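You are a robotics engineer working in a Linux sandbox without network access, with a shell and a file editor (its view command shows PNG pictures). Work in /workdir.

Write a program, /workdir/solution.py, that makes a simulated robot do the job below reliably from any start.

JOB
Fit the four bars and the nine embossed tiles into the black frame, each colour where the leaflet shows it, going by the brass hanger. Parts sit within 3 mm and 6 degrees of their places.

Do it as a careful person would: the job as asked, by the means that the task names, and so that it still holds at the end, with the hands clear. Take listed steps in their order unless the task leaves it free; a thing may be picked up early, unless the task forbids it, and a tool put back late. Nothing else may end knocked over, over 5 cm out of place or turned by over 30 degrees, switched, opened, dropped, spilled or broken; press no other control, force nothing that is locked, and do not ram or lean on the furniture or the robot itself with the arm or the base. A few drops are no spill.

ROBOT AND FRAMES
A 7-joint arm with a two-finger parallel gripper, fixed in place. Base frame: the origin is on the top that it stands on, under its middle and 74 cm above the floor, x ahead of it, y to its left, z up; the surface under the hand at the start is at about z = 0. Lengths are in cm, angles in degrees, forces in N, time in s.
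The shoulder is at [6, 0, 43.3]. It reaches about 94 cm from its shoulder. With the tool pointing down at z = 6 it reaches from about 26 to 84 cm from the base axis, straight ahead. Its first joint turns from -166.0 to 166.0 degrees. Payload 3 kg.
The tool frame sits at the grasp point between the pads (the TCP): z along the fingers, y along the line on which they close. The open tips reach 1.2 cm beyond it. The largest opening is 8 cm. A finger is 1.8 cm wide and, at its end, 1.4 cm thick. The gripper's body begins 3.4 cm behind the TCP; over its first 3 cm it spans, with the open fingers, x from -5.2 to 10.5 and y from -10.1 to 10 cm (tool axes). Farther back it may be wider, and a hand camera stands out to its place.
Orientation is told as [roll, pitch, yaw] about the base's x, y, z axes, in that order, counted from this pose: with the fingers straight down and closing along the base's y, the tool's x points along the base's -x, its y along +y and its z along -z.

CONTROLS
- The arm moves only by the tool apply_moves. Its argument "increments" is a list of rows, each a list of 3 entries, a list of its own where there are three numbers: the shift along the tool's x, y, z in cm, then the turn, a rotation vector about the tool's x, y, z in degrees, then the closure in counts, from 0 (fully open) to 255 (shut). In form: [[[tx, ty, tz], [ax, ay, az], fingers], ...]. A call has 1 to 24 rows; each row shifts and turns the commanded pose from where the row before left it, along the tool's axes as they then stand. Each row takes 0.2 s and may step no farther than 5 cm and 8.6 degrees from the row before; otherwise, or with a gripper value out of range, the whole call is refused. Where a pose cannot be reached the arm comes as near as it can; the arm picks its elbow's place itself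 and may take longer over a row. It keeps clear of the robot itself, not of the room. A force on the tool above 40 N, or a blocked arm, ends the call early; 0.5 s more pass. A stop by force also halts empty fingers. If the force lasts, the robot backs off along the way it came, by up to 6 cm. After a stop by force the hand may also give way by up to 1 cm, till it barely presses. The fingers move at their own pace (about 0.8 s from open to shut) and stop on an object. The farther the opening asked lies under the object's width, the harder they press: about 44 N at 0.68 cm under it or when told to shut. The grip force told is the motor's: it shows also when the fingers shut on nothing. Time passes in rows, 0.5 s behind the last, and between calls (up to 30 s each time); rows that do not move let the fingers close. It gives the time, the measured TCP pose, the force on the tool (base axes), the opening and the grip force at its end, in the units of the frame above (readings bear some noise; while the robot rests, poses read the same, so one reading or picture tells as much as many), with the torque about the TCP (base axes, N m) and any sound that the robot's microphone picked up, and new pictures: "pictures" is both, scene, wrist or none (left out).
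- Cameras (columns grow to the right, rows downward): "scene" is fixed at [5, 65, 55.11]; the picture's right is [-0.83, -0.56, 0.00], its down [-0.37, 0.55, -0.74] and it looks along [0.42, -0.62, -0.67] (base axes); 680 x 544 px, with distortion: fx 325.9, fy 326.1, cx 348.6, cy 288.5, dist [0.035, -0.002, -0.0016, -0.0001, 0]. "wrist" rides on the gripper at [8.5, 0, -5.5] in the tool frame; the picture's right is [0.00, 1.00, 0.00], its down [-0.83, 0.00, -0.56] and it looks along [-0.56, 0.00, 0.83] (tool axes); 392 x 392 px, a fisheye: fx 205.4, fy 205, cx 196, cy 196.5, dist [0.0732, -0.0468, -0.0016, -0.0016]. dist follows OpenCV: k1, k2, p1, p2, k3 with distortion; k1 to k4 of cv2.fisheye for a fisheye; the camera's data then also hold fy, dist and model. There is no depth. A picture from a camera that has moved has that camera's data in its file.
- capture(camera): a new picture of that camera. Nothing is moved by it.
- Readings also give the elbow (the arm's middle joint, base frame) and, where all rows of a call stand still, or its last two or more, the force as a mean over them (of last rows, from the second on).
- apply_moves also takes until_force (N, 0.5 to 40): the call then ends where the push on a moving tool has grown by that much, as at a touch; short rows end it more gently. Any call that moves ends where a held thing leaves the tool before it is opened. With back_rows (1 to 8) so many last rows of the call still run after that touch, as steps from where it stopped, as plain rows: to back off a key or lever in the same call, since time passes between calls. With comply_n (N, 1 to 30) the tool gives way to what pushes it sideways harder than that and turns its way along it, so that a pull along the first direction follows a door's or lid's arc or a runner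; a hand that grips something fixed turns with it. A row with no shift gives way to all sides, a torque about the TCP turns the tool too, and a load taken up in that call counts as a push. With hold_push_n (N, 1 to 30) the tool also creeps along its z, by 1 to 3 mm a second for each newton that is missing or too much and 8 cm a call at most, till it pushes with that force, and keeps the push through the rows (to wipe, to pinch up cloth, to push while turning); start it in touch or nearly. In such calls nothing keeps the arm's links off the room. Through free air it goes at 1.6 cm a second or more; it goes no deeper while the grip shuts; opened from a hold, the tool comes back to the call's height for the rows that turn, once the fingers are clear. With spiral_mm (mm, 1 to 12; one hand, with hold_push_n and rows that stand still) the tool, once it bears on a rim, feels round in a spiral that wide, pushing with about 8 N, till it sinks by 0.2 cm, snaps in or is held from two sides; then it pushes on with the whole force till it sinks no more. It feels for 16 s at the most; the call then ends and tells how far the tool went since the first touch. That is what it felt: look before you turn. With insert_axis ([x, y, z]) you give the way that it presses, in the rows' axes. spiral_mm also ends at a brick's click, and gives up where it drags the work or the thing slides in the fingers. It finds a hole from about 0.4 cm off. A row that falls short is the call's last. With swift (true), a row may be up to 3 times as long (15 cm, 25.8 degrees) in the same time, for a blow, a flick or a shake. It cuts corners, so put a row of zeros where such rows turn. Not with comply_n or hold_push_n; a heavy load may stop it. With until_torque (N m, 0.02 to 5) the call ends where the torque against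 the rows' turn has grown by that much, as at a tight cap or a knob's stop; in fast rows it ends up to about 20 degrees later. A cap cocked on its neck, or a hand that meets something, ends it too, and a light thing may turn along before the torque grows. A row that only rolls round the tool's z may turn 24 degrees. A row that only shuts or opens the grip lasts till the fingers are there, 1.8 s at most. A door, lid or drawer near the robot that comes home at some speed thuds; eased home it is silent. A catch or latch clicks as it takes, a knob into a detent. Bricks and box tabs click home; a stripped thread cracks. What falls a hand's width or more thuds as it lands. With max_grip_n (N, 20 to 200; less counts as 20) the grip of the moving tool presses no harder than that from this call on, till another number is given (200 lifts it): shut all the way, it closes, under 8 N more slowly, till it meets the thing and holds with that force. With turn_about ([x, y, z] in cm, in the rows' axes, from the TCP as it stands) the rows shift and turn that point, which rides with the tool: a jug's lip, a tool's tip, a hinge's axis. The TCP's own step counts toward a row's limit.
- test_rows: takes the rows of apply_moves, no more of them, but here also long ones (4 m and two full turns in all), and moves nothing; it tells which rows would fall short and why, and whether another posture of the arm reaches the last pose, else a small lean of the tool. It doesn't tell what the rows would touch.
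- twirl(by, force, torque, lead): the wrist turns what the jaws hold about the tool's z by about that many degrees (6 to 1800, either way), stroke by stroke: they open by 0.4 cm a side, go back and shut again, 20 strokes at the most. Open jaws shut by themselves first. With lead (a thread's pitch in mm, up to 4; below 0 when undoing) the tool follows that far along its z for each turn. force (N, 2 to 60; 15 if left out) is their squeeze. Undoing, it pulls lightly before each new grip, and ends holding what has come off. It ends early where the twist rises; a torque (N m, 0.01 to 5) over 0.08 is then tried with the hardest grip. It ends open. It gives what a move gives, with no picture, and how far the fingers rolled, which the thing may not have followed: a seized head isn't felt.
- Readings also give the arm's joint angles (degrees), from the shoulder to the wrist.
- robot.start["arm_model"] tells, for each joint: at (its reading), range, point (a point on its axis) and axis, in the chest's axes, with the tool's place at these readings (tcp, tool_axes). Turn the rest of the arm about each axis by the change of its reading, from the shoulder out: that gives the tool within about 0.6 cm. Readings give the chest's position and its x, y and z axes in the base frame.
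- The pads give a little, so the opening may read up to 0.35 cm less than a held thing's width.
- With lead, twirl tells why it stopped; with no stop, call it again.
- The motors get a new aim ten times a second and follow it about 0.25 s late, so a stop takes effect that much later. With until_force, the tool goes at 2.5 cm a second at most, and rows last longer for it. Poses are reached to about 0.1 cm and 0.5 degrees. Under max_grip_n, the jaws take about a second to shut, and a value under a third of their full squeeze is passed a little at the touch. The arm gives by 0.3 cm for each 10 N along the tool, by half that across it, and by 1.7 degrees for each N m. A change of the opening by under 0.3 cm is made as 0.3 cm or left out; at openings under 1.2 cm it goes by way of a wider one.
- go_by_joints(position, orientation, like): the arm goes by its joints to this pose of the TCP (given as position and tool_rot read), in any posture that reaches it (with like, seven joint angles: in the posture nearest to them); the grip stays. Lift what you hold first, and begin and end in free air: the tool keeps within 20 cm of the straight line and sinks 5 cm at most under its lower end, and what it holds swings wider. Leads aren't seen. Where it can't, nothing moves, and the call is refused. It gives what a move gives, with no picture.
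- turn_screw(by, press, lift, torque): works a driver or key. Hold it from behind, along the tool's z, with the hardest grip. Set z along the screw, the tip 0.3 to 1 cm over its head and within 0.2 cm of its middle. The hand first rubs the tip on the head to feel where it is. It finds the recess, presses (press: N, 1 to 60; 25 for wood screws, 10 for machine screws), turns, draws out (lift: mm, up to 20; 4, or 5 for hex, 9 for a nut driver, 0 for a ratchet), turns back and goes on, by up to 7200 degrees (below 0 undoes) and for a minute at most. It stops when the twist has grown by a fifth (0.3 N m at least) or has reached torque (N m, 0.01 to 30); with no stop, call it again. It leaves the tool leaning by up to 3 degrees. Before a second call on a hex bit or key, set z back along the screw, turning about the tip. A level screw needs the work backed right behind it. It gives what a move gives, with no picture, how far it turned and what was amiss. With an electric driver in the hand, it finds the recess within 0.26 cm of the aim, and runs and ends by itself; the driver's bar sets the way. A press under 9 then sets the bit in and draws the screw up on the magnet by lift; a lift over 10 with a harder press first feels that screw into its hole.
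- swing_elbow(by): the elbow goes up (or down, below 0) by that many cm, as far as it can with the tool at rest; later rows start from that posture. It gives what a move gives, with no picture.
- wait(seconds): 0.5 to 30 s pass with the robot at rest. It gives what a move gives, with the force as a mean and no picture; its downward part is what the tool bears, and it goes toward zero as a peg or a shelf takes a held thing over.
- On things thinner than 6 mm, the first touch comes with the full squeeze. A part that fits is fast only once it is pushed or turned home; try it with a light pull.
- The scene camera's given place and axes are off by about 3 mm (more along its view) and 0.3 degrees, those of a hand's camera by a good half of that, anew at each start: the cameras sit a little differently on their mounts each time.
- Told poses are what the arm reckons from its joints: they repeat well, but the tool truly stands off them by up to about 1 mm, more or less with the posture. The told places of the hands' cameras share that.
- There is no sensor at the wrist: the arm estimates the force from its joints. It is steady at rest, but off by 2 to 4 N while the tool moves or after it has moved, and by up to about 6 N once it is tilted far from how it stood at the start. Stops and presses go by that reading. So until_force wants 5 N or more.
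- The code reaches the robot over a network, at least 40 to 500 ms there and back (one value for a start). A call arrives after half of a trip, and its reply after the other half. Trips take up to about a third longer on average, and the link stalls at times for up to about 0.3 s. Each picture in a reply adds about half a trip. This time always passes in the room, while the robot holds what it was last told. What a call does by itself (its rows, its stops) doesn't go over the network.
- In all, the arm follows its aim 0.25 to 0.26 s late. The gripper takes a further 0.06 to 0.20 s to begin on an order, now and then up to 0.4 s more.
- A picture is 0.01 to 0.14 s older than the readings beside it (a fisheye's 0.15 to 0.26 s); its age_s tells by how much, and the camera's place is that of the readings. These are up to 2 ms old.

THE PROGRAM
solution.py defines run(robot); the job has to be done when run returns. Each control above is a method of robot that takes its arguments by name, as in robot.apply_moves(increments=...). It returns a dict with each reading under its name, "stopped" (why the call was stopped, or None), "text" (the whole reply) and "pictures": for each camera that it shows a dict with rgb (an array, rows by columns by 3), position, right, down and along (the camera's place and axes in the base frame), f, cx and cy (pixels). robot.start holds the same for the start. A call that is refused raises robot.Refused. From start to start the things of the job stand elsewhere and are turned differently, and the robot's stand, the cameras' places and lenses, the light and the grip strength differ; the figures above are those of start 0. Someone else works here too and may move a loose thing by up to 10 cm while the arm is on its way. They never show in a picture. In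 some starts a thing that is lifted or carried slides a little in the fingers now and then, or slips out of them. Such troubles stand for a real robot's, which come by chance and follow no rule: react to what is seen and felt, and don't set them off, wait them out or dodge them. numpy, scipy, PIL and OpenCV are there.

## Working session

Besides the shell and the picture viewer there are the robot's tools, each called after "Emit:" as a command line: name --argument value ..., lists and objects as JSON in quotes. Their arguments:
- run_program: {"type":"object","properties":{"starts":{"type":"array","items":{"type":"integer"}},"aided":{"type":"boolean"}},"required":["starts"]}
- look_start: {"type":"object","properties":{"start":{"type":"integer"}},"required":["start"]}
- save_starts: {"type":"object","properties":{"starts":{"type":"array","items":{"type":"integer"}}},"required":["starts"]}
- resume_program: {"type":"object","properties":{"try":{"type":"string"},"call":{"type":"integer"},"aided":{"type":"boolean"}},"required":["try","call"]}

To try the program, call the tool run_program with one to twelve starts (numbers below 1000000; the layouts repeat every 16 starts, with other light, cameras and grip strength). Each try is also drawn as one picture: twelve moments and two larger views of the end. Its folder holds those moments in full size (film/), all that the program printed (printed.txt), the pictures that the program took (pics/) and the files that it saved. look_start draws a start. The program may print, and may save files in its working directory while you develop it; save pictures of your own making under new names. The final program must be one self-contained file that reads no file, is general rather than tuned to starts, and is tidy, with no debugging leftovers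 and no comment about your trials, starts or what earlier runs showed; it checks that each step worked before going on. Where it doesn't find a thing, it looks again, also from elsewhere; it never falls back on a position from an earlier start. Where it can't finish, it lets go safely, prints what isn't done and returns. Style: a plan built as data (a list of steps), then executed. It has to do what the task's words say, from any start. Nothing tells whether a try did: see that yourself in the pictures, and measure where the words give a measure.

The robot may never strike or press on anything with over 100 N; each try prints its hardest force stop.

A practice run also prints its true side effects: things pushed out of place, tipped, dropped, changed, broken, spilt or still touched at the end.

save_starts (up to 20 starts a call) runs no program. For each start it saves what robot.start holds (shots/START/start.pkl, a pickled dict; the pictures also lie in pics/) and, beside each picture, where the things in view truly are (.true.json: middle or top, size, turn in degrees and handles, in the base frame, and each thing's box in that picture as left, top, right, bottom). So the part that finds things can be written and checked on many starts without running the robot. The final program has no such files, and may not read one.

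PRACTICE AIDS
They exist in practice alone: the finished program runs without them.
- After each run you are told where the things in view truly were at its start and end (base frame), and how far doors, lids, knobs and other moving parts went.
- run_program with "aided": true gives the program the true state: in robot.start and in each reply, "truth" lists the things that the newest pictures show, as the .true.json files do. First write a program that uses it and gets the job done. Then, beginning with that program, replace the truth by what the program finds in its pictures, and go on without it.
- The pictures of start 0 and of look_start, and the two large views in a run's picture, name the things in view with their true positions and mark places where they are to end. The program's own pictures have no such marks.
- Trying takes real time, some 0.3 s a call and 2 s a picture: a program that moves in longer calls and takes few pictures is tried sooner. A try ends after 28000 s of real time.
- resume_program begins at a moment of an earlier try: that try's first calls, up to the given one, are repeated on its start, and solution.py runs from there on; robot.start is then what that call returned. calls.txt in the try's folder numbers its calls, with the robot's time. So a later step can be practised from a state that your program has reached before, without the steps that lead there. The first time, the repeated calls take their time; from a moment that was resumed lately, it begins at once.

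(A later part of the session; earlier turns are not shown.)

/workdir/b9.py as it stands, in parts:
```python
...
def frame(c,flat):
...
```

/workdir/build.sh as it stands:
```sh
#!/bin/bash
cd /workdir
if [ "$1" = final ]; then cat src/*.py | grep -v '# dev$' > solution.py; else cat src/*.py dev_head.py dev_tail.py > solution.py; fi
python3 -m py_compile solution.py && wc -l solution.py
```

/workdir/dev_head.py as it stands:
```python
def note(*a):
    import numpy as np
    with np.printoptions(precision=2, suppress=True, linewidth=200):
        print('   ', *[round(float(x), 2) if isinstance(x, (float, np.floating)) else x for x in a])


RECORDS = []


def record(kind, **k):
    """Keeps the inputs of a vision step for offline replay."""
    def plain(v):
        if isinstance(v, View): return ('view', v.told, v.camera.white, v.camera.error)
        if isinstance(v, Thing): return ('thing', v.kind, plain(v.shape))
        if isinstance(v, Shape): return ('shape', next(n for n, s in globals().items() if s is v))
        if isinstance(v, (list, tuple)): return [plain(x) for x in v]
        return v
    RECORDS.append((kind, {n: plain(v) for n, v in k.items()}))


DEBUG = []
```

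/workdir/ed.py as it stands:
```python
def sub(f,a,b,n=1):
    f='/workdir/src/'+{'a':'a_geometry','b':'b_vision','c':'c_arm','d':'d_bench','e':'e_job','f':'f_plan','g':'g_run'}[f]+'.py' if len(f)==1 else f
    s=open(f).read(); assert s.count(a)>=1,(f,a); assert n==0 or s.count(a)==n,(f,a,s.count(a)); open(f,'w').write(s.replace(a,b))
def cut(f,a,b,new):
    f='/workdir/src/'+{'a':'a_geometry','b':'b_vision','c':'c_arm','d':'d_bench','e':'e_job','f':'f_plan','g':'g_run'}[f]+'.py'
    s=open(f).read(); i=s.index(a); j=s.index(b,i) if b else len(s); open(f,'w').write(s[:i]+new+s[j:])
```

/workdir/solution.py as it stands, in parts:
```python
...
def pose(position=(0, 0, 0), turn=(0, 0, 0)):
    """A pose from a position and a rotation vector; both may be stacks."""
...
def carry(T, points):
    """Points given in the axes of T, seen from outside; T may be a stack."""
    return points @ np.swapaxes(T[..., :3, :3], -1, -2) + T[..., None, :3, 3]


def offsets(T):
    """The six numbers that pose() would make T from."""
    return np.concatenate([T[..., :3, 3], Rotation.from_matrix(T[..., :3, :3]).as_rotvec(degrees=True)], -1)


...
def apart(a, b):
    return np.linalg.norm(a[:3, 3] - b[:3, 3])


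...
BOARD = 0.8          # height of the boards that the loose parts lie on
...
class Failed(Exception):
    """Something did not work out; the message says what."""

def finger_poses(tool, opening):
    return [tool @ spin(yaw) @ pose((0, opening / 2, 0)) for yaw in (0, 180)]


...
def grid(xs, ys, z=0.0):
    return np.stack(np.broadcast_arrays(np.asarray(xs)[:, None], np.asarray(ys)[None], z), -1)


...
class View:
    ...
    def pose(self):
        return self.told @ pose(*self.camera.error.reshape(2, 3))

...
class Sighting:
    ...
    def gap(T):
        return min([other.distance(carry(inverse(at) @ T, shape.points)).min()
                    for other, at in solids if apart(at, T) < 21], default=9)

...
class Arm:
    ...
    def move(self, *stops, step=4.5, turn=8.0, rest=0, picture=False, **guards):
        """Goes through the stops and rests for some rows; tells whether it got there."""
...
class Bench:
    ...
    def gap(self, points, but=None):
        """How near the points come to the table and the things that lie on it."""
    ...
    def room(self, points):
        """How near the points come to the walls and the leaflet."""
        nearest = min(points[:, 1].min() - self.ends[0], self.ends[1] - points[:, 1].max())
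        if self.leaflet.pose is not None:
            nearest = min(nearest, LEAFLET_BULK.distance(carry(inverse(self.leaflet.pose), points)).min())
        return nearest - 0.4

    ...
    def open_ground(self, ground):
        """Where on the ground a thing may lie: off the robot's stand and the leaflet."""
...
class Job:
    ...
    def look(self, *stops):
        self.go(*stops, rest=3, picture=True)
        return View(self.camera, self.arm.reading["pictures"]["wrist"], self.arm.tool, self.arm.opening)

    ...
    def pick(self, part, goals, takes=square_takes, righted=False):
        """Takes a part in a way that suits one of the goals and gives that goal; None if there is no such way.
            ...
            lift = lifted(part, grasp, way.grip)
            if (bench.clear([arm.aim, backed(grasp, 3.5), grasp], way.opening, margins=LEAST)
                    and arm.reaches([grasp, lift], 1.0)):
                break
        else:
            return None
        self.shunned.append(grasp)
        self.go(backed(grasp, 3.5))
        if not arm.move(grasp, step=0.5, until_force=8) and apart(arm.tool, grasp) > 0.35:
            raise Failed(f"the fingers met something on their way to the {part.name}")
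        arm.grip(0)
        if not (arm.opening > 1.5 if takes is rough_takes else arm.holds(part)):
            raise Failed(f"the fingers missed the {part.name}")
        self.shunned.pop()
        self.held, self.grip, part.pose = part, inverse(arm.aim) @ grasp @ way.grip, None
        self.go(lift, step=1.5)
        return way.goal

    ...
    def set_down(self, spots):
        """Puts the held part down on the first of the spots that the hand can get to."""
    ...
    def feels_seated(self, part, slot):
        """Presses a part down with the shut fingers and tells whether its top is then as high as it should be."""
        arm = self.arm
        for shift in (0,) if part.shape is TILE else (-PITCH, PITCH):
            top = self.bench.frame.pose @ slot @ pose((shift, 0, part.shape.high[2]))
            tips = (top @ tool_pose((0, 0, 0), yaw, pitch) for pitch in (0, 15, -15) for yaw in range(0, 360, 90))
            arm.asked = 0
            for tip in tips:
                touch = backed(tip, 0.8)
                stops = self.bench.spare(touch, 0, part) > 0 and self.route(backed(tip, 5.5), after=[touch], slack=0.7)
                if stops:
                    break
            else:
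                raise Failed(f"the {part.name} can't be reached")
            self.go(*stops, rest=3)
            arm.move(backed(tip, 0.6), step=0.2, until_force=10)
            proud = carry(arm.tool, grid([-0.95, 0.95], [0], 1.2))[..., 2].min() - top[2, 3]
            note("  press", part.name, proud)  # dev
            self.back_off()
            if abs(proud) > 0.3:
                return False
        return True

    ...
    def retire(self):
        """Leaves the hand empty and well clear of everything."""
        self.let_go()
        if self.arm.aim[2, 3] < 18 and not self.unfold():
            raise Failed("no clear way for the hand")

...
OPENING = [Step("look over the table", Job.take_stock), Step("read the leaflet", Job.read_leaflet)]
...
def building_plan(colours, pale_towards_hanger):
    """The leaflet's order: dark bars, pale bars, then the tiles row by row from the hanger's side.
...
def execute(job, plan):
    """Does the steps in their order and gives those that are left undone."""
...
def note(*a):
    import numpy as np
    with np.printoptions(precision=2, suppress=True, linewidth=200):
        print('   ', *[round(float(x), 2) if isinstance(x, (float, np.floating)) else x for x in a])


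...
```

View /workdir/m.png

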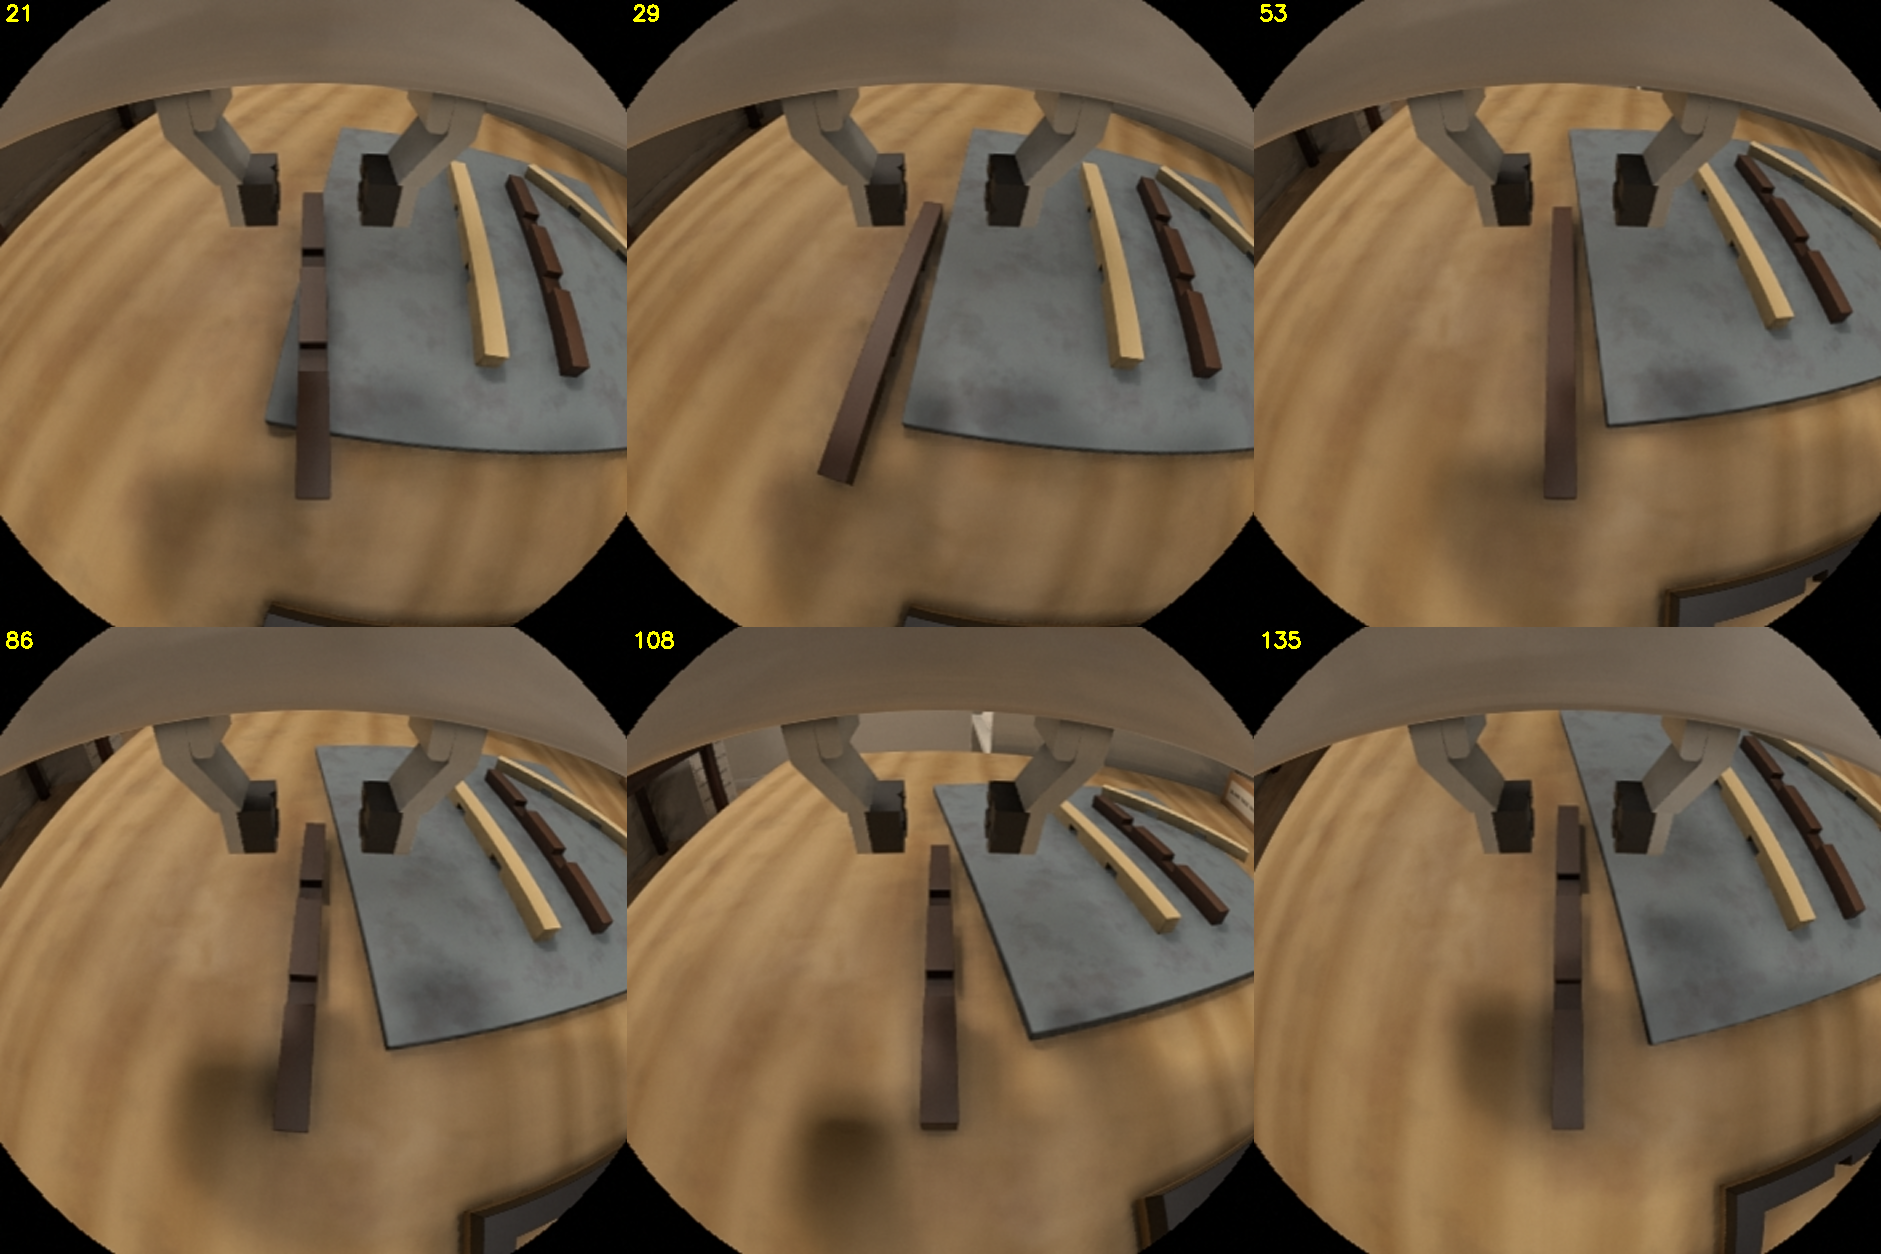

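```bash
cd /workdir; cat > e_tmp.py <<'EOF'
from ed import *
sub('e','''        if not arm.move(grasp, step=0.5, until_force=8) and apart(arm.tool, grasp) > 0.35:
            raise Failed(f"the fingers met something on their way to the {part.name}")
''','''        if not arm.move(grasp, step=0.5, until_force=8) and apart(arm.tool, grasp) > 0.35:
            note("  met something", tip_height(arm.tool), tip_height(grasp))  # dev
            if tip_height(arm.tool) > BOARD + 0.2:      # a board beside the part still leaves enough of it to hold
                raise Failed(f"the fingers met something on their way to the {part.name}")
''')
sub('e','''            proud = carry(arm.tool, grid([-0.95, 0.95], [0], 1.2))[..., 2].min() - top[2, 3]
''','''            proud = tip_height(arm.tool) - top[2, 3]
''')
sub('a','''def finger_poses(''','''def tip_height(tool):
    """The height of the fingertips' lower edge."""
    return carry(tool, np.array([(-0.95, 0, 1.2), (0.95, 0, 1.2)]))[:, 2].min()


def finger_poses(''')
EOF
python3 e_tmp.py; rm e_tmp.py
cat > dev_beside.py <<'EOF'


# dev: lays each bar on the table right beside a board, then lets the program fit it
def _run(robot):
    job = Job(robot); execute(job, OPENING); b = job.bench; arm = job.arm
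    rng = np.random.default_rng(int(abs(robot.start['position'][1]) * 100))
    boards = {t['name']: t for _, _, r in robot.log if isinstance(r, dict) for t in r.get('truth', []) if 'board' in t['name']}
    undone = []
    for step in building_plan(*job.layout)[:4]:
        part = min((p for p in b.parts if p.kind == step.details[0] and p.slot is None), key=lambda p: apart(p.pose, b.frame.pose @ step.details[1]))
        spots = []
        for k in range(300):
            t = list(boards.values())[rng.integers(len(boards))]; side = rng.integers(4)
            T = pose(np.multiply(t['centre'], (1, 1, 0)), (0, 0, t['yaw'] + 90 * side)) @ pose((rng.uniform(-5, 5), t['size'][1 - side % 2] / 2 + 0.75 + rng.uniform(0, 0.8), 0.6))
            pts = carry(T, part.shape.points)
            if b.gap(pts * (1, 1, 0) + (0, 0, 1.7), part) > 1.4 and b.open_ground(pts).all() and b.room(pts) > 5 and pts[:, 0].min() > 8: spots.append(T)
        try:
            goal = job.pick(part, lambda: spots[:4])
            if goal is not None:
                job.set_down([goal]); note('LAID', part.kind, offsets(goal))
        except Failed as e: print('Trouble in hook', e)
        job.shaken = True
        undone += execute(job, [step])
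    job.look(); note('END', [s.name for s in undone], [(t['name'], t['tilt'], t['centre']) for t in arm.reading.get('truth', []) if ' bar' in t['name'] and 'board' not in t['name']])
    job.retire()
EOF
./build.sh && cat dev_beside.py >> solution.py
```

```text
1893 solution.py
```

Emit:
run_program --starts '[14,3,10]' --aided true

```text
start 14: the program ran to its end; ended at 582 s after 251 calls; force stops 0; side effects: none; picture: runs/033_start14/film.png
truly, at the start (base frame, cm): tile frame middle [27.6, 26.6, 0.9], turned -84.0 degrees; dark bar middle [14.0, 46.4, 1.4], turned -68.0 degrees; dark bar middle [25.8, 55.6, 1.4], turned -78.0 degrees; pale bar middle [20.9, 54.6, 1.4], turned -78.0 degrees; pale bar middle [32.6, 62.2, 1.4], turned -35.0 degrees; purple embossed tile middle [24.9, -0.3, 1.9], turned -89.0 degrees; orange embossed tile middle [37.4, -16.4, 1.5], turned 38.0 degrees; teal embossed tile middle [17.3, -0.4, 1.9], turned -89.0 degrees; green embossed tile middle [17.5, -8.0, 1.9], turned -89.0 degrees; silver embossed tile middle [34.4, 10.2, 1.9], turned -35.0 degrees; pink embossed tile middle [17.1, 7.2, 1.9], turned -89.0 degrees; red embossed tile middle [35.2, -5.5, 1.9], turned -71.0 degrees; blue embossed tile middle [26.7, 10.3, 1.9], turned -57.0 degrees; yellow embossed tile middle [25.8, -14.7, 1.8], turned 163.0 degrees; tile panel leaflet middle [51.0, 25.2, 13.3], turned -89.0 degrees; inked tile board middle [25.9, -1.2, 0.4], turned -89.0 degrees
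truly, at the end (base frame, cm): tile frame middle [28.3, 27.6, 0.9], turned -83.0 degrees; dark bar middle [25.0, 27.2, 1.2], turned 97.0 degrees; dark bar middle [30.4, 27.8, 1.2], turned -83.0 degrees; pale bar middle [28.1, 24.8, 1.2], turned -173.0 degrees; pale bar middle [27.4, 30.2, 1.2], turned 7.0 degrees; purple embossed tile middle [24.9, -0.3, 1.9], turned -89.0 degrees; orange embossed tile middle [37.4, -16.4, 1.5], turned 38.0 degrees; teal embossed tile middle [17.3, -0.4, 1.9], turned -89.0 degrees; silver embossed tile middle [34.4, 10.2, 1.9], turned -35.0 degrees; pink embossed tile middle [17.1, 7.2, 1.9], turned -89.0 degrees; red embossed tile middle [35.2, -5.5, 1.9], turned -71.0 degrees; blue embossed tile middle [26.7, 10.3, 1.9], turned -57.0 degrees; tile panel leaflet middle [51.0, 25.2, 13.3], turned -89.0 degrees; inked tile board middle [25.9, -1.2, 0.4], turned -89.0 degrees; frame bar board middle [24.2, 56.4, 0.4], turned -78.0 degrees
. 19. -0.  0. 20.] [  2.  -3.  -0. 170.  -0.  13. -18.]
  54     not unfolded [ 14.   3.  12. 164.  -3.  13.   8.]
  55     unfolded 0 0 [38. 56. 19. -0.  0. 60.] [ 60.  35.   0. 106.  -0.  39.   0.]
  56     unfolded 0 0 [ 36.  56.  16.  -0.   0. 102.] [ 60.  37.   2. 108.  -2.  35. -39.]
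 110     unfolded 4 0 [36. 64. 16. -1. 13. 13.] [60. 52.  4. 78.  8. 58. 45.]
 162     not unfolded [ 33. -13. -23. 166.  -5.  38.  15.]
 163     unfolded 0 0 [38.  7. 19. -0.  0.  0.] [ 14.  -2.  -3. 169.  -1.  13.  13.]
 168     not unfolded [ 26.   6.   8. 159.  -4.  15.  38.]
 169     unfolded 0 0 [38. 56. 19.  0.  0. 60.] [ 60.  35.  -0. 106.   0.  39.  -0.]
 170     unfolded 0 0 [ 36.  62.  16.  -0.   0. 144.] [ 63.  46.   2.  92.  -2.  42. -79.]
 217 Trouble at 'fit the second pale bar': the part is not in sight
 251     unfolded 0 0 [38. 25. 19. -0.  0.  7.] [ 37.   7.   1. 155.   0.  18.  31.]

start 3: the program ran to its end; ended at 524 s after 229 calls; force stops 0; side effects: none; picture: runs/033_start3/film.png
truly, at the start (base frame, cm): tile frame middle [29.1, 26.2, 0.9], turned -90.0 degrees; dark bar middle [17.3, 46.2, 1.4], turned -89.0 degrees; dark bar middle [29.3, 50.8, 1.4], turned 77.0 degrees; pale bar middle [25.3, 51.7, 1.4], turned -98.0 degrees; pale bar middle [41.4, 54.1, 1.4], turned -57.0 degrees; purple embossed tile middle [31.2, -2.1, 1.9], turned -134.0 degrees; orange embossed tile middle [39.4, -9.7, 1.9], turned 90.0 degrees; teal embossed tile middle [20.7, -0.6, 1.9], turned -87.0 degrees; green embossed tile middle [23.5, -14.9, 1.8], turned 76.0 degrees; silver embossed tile middle [37.4, 10.3, 1.9], turned -34.0 degrees; pink embossed tile middle [20.4, 7.0, 1.9], turned -87.0 degrees; red embossed tile middle [38.9, 1.6, 1.9], turned 118.0 degrees; blue embossed tile middle [28.3, 9.6, 1.9], turned 140.0 degrees; yellow embossed tile middle [31.8, -12.8, 1.9], turned 143.0 degrees; tile panel leaflet middle [55.2, 21.8, 13.3], turned -89.0 degrees; inked tile board middle [29.4, -1.2, 0.4], turned -87.0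 degrees
truly, at the end (base frame, cm): tile frame middle [29.3, 27.2, 0.9], turned -90.0 degrees; dark bar middle [26.0, 27.2, 1.2], turned -90.0 degrees; dark bar middle [31.3, 27.2, 1.2], turned 90.0 degrees; pale bar middle [28.7, 24.5, 1.2], turned 180.0 degrees; pale bar middle [28.7, 29.9, 1.2], turned 0.0 degrees; purple embossed tile middle [31.2, -2.1, 1.9], turned -134.0 degrees; orange embossed tile middle [39.4, -9.7, 1.9], turned 90.0 degrees; teal embossed tile middle [20.7, -0.6, 1.9], turned -87.0 degrees; green embossed tile middle [23.5, -14.9, 1.8], turned 76.0 degrees; silver embossed tile middle [37.4, 10.3, 1.9], turned -34.0 degrees; pink embossed tile middle [20.4, 7.0, 1.9], turned -87.0 degrees; red embossed tile middle [38.9, 1.6, 1.9], turned 118.0 degrees; blue embossed tile middle [28.3, 9.6, 1.9], turned 140.0 degrees; yellow embossed tile middle [31.8, -12.8, 1.9], turned 143.0 degrees; tile panel leaflet middle [55.2, 21.8, 13.3], turned -89.0 degrees; inked tile board middle [29.4, -1.2, 0.4], turned -87.0 degrees
  29 Trouble in hook stopped in row 2: the held thing left the tool; the commanded pose is now the measured one
  42     unfolded 2 0 [36. 51. 16. -0.  0. 77.] [ 58.  32.   1. 118.  -2.  30. -17.]
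  90     unfolded 0 0 [36. 59. 16. -2.  3. 83.] [ 64.  42.  -1.  98.   0.  43. -20.]
 147     unfolded 3 0 [ 36.  54.  16.  -0.   0. 123.] [ 61.  36.   0. 111.  -1.  34. -61.]
 201     unfolded 5 0 [36. 58. 16. -0.  0. 82.] [ 61.  40.   2. 104.  -2.  37. -18.]
 229     unfolded 0 0 [38. 24. 19.  0.  0. -0.] [ 38.   7.  -0. 156.   1.  18.  37.]

start 10: the program ran to its end; ended at 493 s after 230 calls; force stops 0; side effects: none; picture: runs/033_start10/film.png
truly, at the start (base frame, cm): tile frame middle [31.2, 21.4, 0.9], turned -108.0 degrees; dark bar middle [15.5, 45.4, 1.3], turned -148.0 degrees; dark bar middle [31.7, 45.8, 1.4], turned 82.0 degrees; pale bar middle [26.1, 51.7, 1.4], turned -92.0 degrees; pale bar middle [36.1, 51.3, 1.4], turned -92.0 degrees; purple embossed tile middle [27.0, -3.0, 1.9], turned -95.0 degrees; orange embossed tile middle [41.2, -14.0, 1.8], turned 149.0 degrees; teal embossed tile middle [19.6, -4.0, 1.9], turned -94.0 degrees; green embossed tile middle [19.0, -11.6, 1.9], turned -94.0 degrees; silver embossed tile middle [36.8, 5.5, 1.9], turned -140.0 degrees; pink embossed tile middle [20.2, 3.6, 1.9], turned -94.0 degrees; red embossed tile middle [42.3, -4.0, 1.6], turned 95.0 degrees; blue embossed tile middle [27.7, 3.0, 1.9], turned -94.0 degrees; yellow embossed tile middle [26.8, -9.0, 1.9], turned -122.0 degrees; tile panel leaflet middle [56.5, 22.6, 13.3], turned -92.0 degrees; inked tile board middle [28.1, -5.6, 0.4], turned -94.0 degrees
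truly, at the end (base frame, cm): tile frame middle [32.0, 22.3, 0.9], turned -109.0 degrees; dark bar middle [28.9, 23.4, 1.2], turned -109.0 degrees; dark bar middle [34.0, 21.6, 1.2], turned -109.0 degrees; pale bar middle [32.3, 25.1, 1.2], turned 161.0 degrees; pale bar middle [30.6, 19.9, 1.2], turned 161.0 degrees; purple embossed tile middle [27.0, -3.0, 1.9], turned -95.0 degrees; orange embossed tile middle [41.2, -14.0, 1.8], turned 149.0 degrees; teal embossed tile middle [19.6, -4.0, 1.9], turned -94.0 degrees; green embossed tile middle [19.0, -11.6, 1.9], turned -94.0 degrees; silver embossed tile middle [36.8, 5.5, 1.9], turned -140.0 degrees; pink embossed tile middle [20.2, 3.6, 1.9], turned -94.0 degrees; red embossed tile middle [42.3, -4.0, 1.6], turned 95.0 degrees; blue embossed tile middle [27.7, 3.0, 1.9], turned -94.0 degrees; yellow embossed tile middle [26.8, -9.0, 1.9], turned -122.0 degrees; tile panel leaflet middle [56.5, 22.6, 13.3], turned -92.0 degrees; inked tile board middle [28.1, -5.6, 0.4], turned -94.0 degrees
  18     unfolded 0 0 [36. 46. 16. -0.  0. 82.] [ 57.  27.   0. 127.  -0.  26. -25.]
  43     unfolded 0 0 [ 36.  38.  16.   0.  -0. 177.] [  52.   21.   -0.  140.    1.   20. -127.]
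  67     unfolded 0 0 [36. 46. 16.  1. -4. 33.] [ 58.  26.  -2. 130.  -3.  20.  27.]
  92     unfolded 0 0 [36. 38. 16. -0. -0. -2.] [ 52.  21.  -1. 140.  -0.  20.  54.]
 204     unfolded 1 0 [36. 50. 16. -0.  0. 88.] [ 58.  31.   1. 120.  -2.  30. -28.]
 230     unfolded 0 0 [ 38.  20.  19.   0.  -0. -19.] [ 33.   4.  -1. 160.   1.  16.  50.]
```

```bash
cd /workdir; for r in runs/033_*; do echo $r; grep -E "LAID|met some|Trouble|END|CRASH|  grip|  in |bar \[[^]]*\] [0-9]|rolled|staging|press" $r/notes.txt | sed 's/   */ /g' | cut -c1-210; done
```

```text
runs/033_start10
 20 dark bar [0. 0. 0.9 0. 0. 0. ] 2.6 0.05 72.5
 33 LAID dark [32.23 37.92 0.6 0. 0. -2. ]
 45 dark bar [0. 0. 0.9 0. 0. 0. ] 2.6 0.05 137.6
 49 met something 0.83 0.3
 55 grip [-0.03 0.05 0.04 0.02 0.28 -0.14] [0.65 0.55 0.49]
 63 in (1, -1) 0.1 0.07 [ 0. 0.8 -0.3]
 66 seat dark bar [-0.06 -0.01 0.14 -0.49 0.89 -0.11] 0.85 0.27
 69 dark bar [0. 0. 0.9 0. 0. 0. ] 2.6 0.05 173.7
 82 LAID dark [33.17 37.85 0.6 0. 0. -2. ]
 94 dark bar [0. 0. 0.9 0. 0. 0. ] 2.6 0.05 238.1
 98 met something 0.82 0.3
 103 grip [ 0.07 0.09 0.01 0.07 0.1 -0.04] [0.63 0.54 0.48]
 111 in (1, -1) 0.1 -0.04 [ 1.1 0.6 -1.7]
 114 seat dark bar [-0.09 0.02 0.13 0.16 0.96 0.05] 0.75 0.27
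 116 pale bar [0. 0. 0.9 0. 0. 0. ] 2.6 0.05 268.9
 129 LAID pale [15.5 50.56 0.6 0. 0. 88. ]
 141 pale bar [0. 0. 0.9 0. 0. 0. ] 2.6 0.05 305.1
 152 grip [-0.04 0.02 0.1 -0.04 0.13 0.03] [0.55 0.46 0.39]
 160 in (1, 1) 0.1 0.94 [ 0.5 0.2 -1.2]
 163 in (1, 1) 0.1 0.85 [ 0.6 -0.6 -0.8]
 166 grip [-0.02 0.01 0.03 -0.01 -1.56 0.07] [0.49 0.41 0.37]
 174 in (-1, 1) 0.1 0.08 [-1.9 0.4 -1.8]
 177 seat pale bar [-0.02 -0. -0.05 0.03 -0.41 -0.04] 0.91 0.01
 179 pale bar [0. 0. 0.9 0. 0. 0. ] 2.6 0.05 392.1
 193 LAID pale [15.15 49.69 0.6 0. 0. 88. ]
 206 pale bar [0. 0. 0.9 0. 0. 0. ] 2.6 0.05 455.8
 216 grip [-0.12 -0.18 -0.23 0.31 1.19 0.38] [0.22 0.32 0.43]
 224 in (1, 1) 0.1 0.11 [-0.7 -0.5 -1.6]
 227 seat pale bar [-0. 0. 0.04 -0.03 -0.97 0.03] 0.94 0.17
 228 END [] [('dark bar', 0, [28.9, 23.4, 1.2]), ('dark bar', 0, [34.0, 21.6, 1.2]), ('pale bar', 0, [32.3, 25.1, 1.2]), ('pale bar', 0, [30.6, 19.9, 1.2])]
runs/033_start14
 20 dark bar [0. 0. 0.9 0. 0. 0. ] 2.6 0.05 76.3
 33 LAID dark [ 22.11 70.24 0.6 -0. -0. -168. ]
 58 dark bar [0. 0. 0.9 0. 0. 0. ] 2.6 0.05 167.5
 67 grip [-0.09 -0.08 0.01 -0.07 0.15 -0.2 ] [0.62 0.52 0.46]
 75 in (1, -1) 0.1 -0.07 [ 2.1 -0.8 0.2]
 78 seat dark bar [-0.06 -0.01 0.13 -0.63 0.82 0. ] 0.82 0.25
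 80 dark bar [0. 0. 0.9 0. 0. 0. ] 2.6 0.05 198.2
 94 LAID dark [ 20.21 69.66 0.6 -0. -0. -168. ]
 112 dark bar [ 0.21 0. 1.05 0. 10. 0. ] 2.6 0.05 280.9
 122 grip [-0.14 -0.08 -0.31 0.07 -6.03 0.03] [0.38 0.43 0.39]
 130 in (1, -1) 0.1 0.2 [-0.5 -0.8 -0.9]
 133 seat dark bar [ 0. -0.01 0.13 -0.64 1.34 -0. ] 0.85 0.32
 135 pale bar [0. 0. 0.9 0. 0. 0. ] 2.6 0.05 314.8
 148 LAID pale [ 21.12 70.11 0.6 -0. -0. -168. ]
 172 pale bar [0. 0. 0.9 0. 0. 0. ] 2.6 0.05 403.2
 181 grip [-0.06 -0.03 0.02 0.05 0.17 -0.09] [0.54 0.47 0.41]
 189 in (-1, -1) 0.1 -0.03 [ 0.7 0.6 -3.3]
 192 seat pale bar [ 0. -0. -0.02 0.02 -0.48 -0.05] 0.94 0.05
 194 pale bar [0. 0. 0.9 0. 0. 0. ] 2.6 0.05 434.9
 207 LAID pale [ 20.89 70.03 0.6 -0. -0. -168. ]
 217 Trouble at 'fit the second pale bar': the part is not in sight
 228 pale bar [0. 0. 0.9 0. 0. 0. ] 2.6 0.05 514.0
 237 grip [ 0.05 0.02 -0.18 0. 0.13 -0.04] [0.57 0.49 0.43]
 245 in (1, 1) 0.1 0.22 [ 0.9 -0.6 1.5]
 248 seat pale bar [-0. -0. -0.01 0.01 0.15 -0.08] 0.94 0.01
 249 END [] [('dark bar', 0, [25.0, 27.2, 1.2]), ('dark bar', 0, [30.4, 27.8, 1.2]), ('pale bar', 0, [28.1, 24.8, 1.2]), ('pale bar', 0, [27.4, 30.2, 1.2])]
runs/033_start3
 19 dark bar [0. 0. 0.9 0. 0. 0. ] 2.6 0.05 71.0
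 29 Trouble in hook stopped in row 2: the held thing left the tool; the commanded pose is now the measured one
 44 dark bar [0. 0. 0.9 0. 0. 0. ] 2.6 0.05 140.7
 53 grip [-0.04 -0.02 -0.04 -0.04 0.44 0. ] [0.62 0.53 0.46]
 61 in (1, -1) 0.1 0.06 [2.6 2. 1.2]
 64 seat dark bar [-0.08 -0. 0.11 -0.18 0.84 -0.08] 0.87 0.23
 66 dark bar [0. 0. 0.9 0. 0. 0. ] 2.6 0.05 172.5
 79 LAID dark [15.67 58.89 0.6 0. 0. 82. ]
 92 dark bar [0. 0. 0.9 0. 0. 0. ] 2.6 0.05 244.1
 101 grip [ 0.07 -0.02 -0.08 -0.01 -1.61 -0.01] [0.43 0.38 0.37]
 107 grip [-0.08 0.01 -0.61 0.15 -0.72 -0.02] [0.46 0.54 0.48]
 115 in (1, 1) 0.1 0.06 [1.8 0. 1.1]
 118 seat dark bar [-0.09 -0.02 0.17 -0.28 1.39 -0.03] 0.94 0.37
 120 pale bar [0. 0. 0.9 0. 0. 0. ] 2.6 0.05 286.7
 133 LAID pale [14.86 55.92 0.6 0. 0. 82. ]
 149 pale bar [0. 0. 0.9 0. 0. 0. ] 2.6 0.05 362.5
 158 grip [-0.03 -0.07 -0.02 0.13 0.06 -0.13] [0.59 0.51 0.45]
 166 in (-1, -1) 0.1 -0.0 [ 1.4 1.2 -0.3]
 169 seat pale bar [-0.01 0.01 -0.07 -0.01 -0.22 0.03] 0.95 -0.04
 171 pale bar [0. 0. 0.9 0. 0. 0. ] 2.6 0.05 394.5
 175 met something 0.85 0.3
 184 LAID pale [ 15.08 57.51 0.6 -0. -0. -98. ]
 203 pale bar [0. 0. 0.9 0. 0. 0. ] 2.6 0.05 475.0
 207 met something 0.84 0.3
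 212 grip [ 0.02 0.07 -0.01 -0.13 -0.96 0.21] [0.56 0.5 0.43]
 220 in (1, 1) 0.1 0.49 [0.9 1.4 1.9]
 223 in (1, 1) 0.1 0.05 [1. 1. 1.3]
 226 seat pale bar [-0. 0. -0.08 -0.02 0.16 -0.09] 0.94 -0.05
 227 END [] [('dark bar', 0, [26.0, 27.2, 1.2]), ('dark bar', 0, [31.3, 27.2, 1.2]), ('pale bar', 0, [28.7, 24.5, 1.2]), ('pale bar', 0, [28.7, 29.9, 1.2])]
```

```bash
cd /workdir && cat build.sh && wc -l src/*.py && ls && ls runs | tail -20
```

```text
#!/bin/bash
cd /workdir
if [ "$1" = final ]; then cat src/*.py | grep -v '# dev$' > solution.py; else cat src/*.py dev_head.py dev_tail.py > solution.py; fi
python3 -m py_compile solution.py && wc -l solution.py
  219 src/a_geometry.py
  486 src/b_vision.py
  216 src/c_arm.py
  283 src/d_bench.py
  564 src/e_job.py
   26 src/f_plan.py
   46 src/g_run.py
 1840 total
__pycache__
b1.py
b10.py
b11.py
b12.py
b13.py
b14.py
b15.py
b16.py
b17.py
b18.py
b19.py
b2.py
b20.py
b21.py
b22.py
b23.py
b24.py
b3.py
b4.py
b5.py
b6.py
b7.py
b8.py
b9.py
base.py
both.sh
build.sh
cam.py
dev_beside.py
dev_drop.py
dev_head.py
dev_roll.py
dev_roll2.py
dev_roll3.py
dev_roll4.py
dev_tail.py
dev_toss.py
dev_tumble.py
ed.py
ev.sh
ev2.sh
exp.py
kin.py
lg.py
lib.py
m.png
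m2.png
meas.py
ml.py
mont.py
nn.sh
o1.txt
o2.txt
pics
replay.py
rr.sh
runs
shots
solution.py
src
src_v12
src_v14
src_v15
src_v18
src_v22
src_v23
start0
t1.py
t10.py
t11.py
t12.py
t13.py
t14.py
t15.py
t16.py
t17.py
t18.py
t19.py
t2.py
t20.py
t21.py
t3.py
t30.py
t31.py
t32.py
t33.py
t34.py
t35.py
t36.py
t37.py
t38.py
t39.py
t4.py
t40.py
t41.py
t42.py
t43.py
t44.py
t45.py
t46.py
t47.py
t48.py
t49.py
t5.py
t50.py
t51.py
t6.py
t6dbg.py
t7.py
t8.py
t9.py
v
024_start72
024_start73
024_start74
024_start75
025_start2
026_start2
027_start2
028_start2
029_start2
030_start2
030_start5
030_start9
031_start12
031_start7
031_start9
032_start14
032_start7
033_start10
033_start14
033_start3
```

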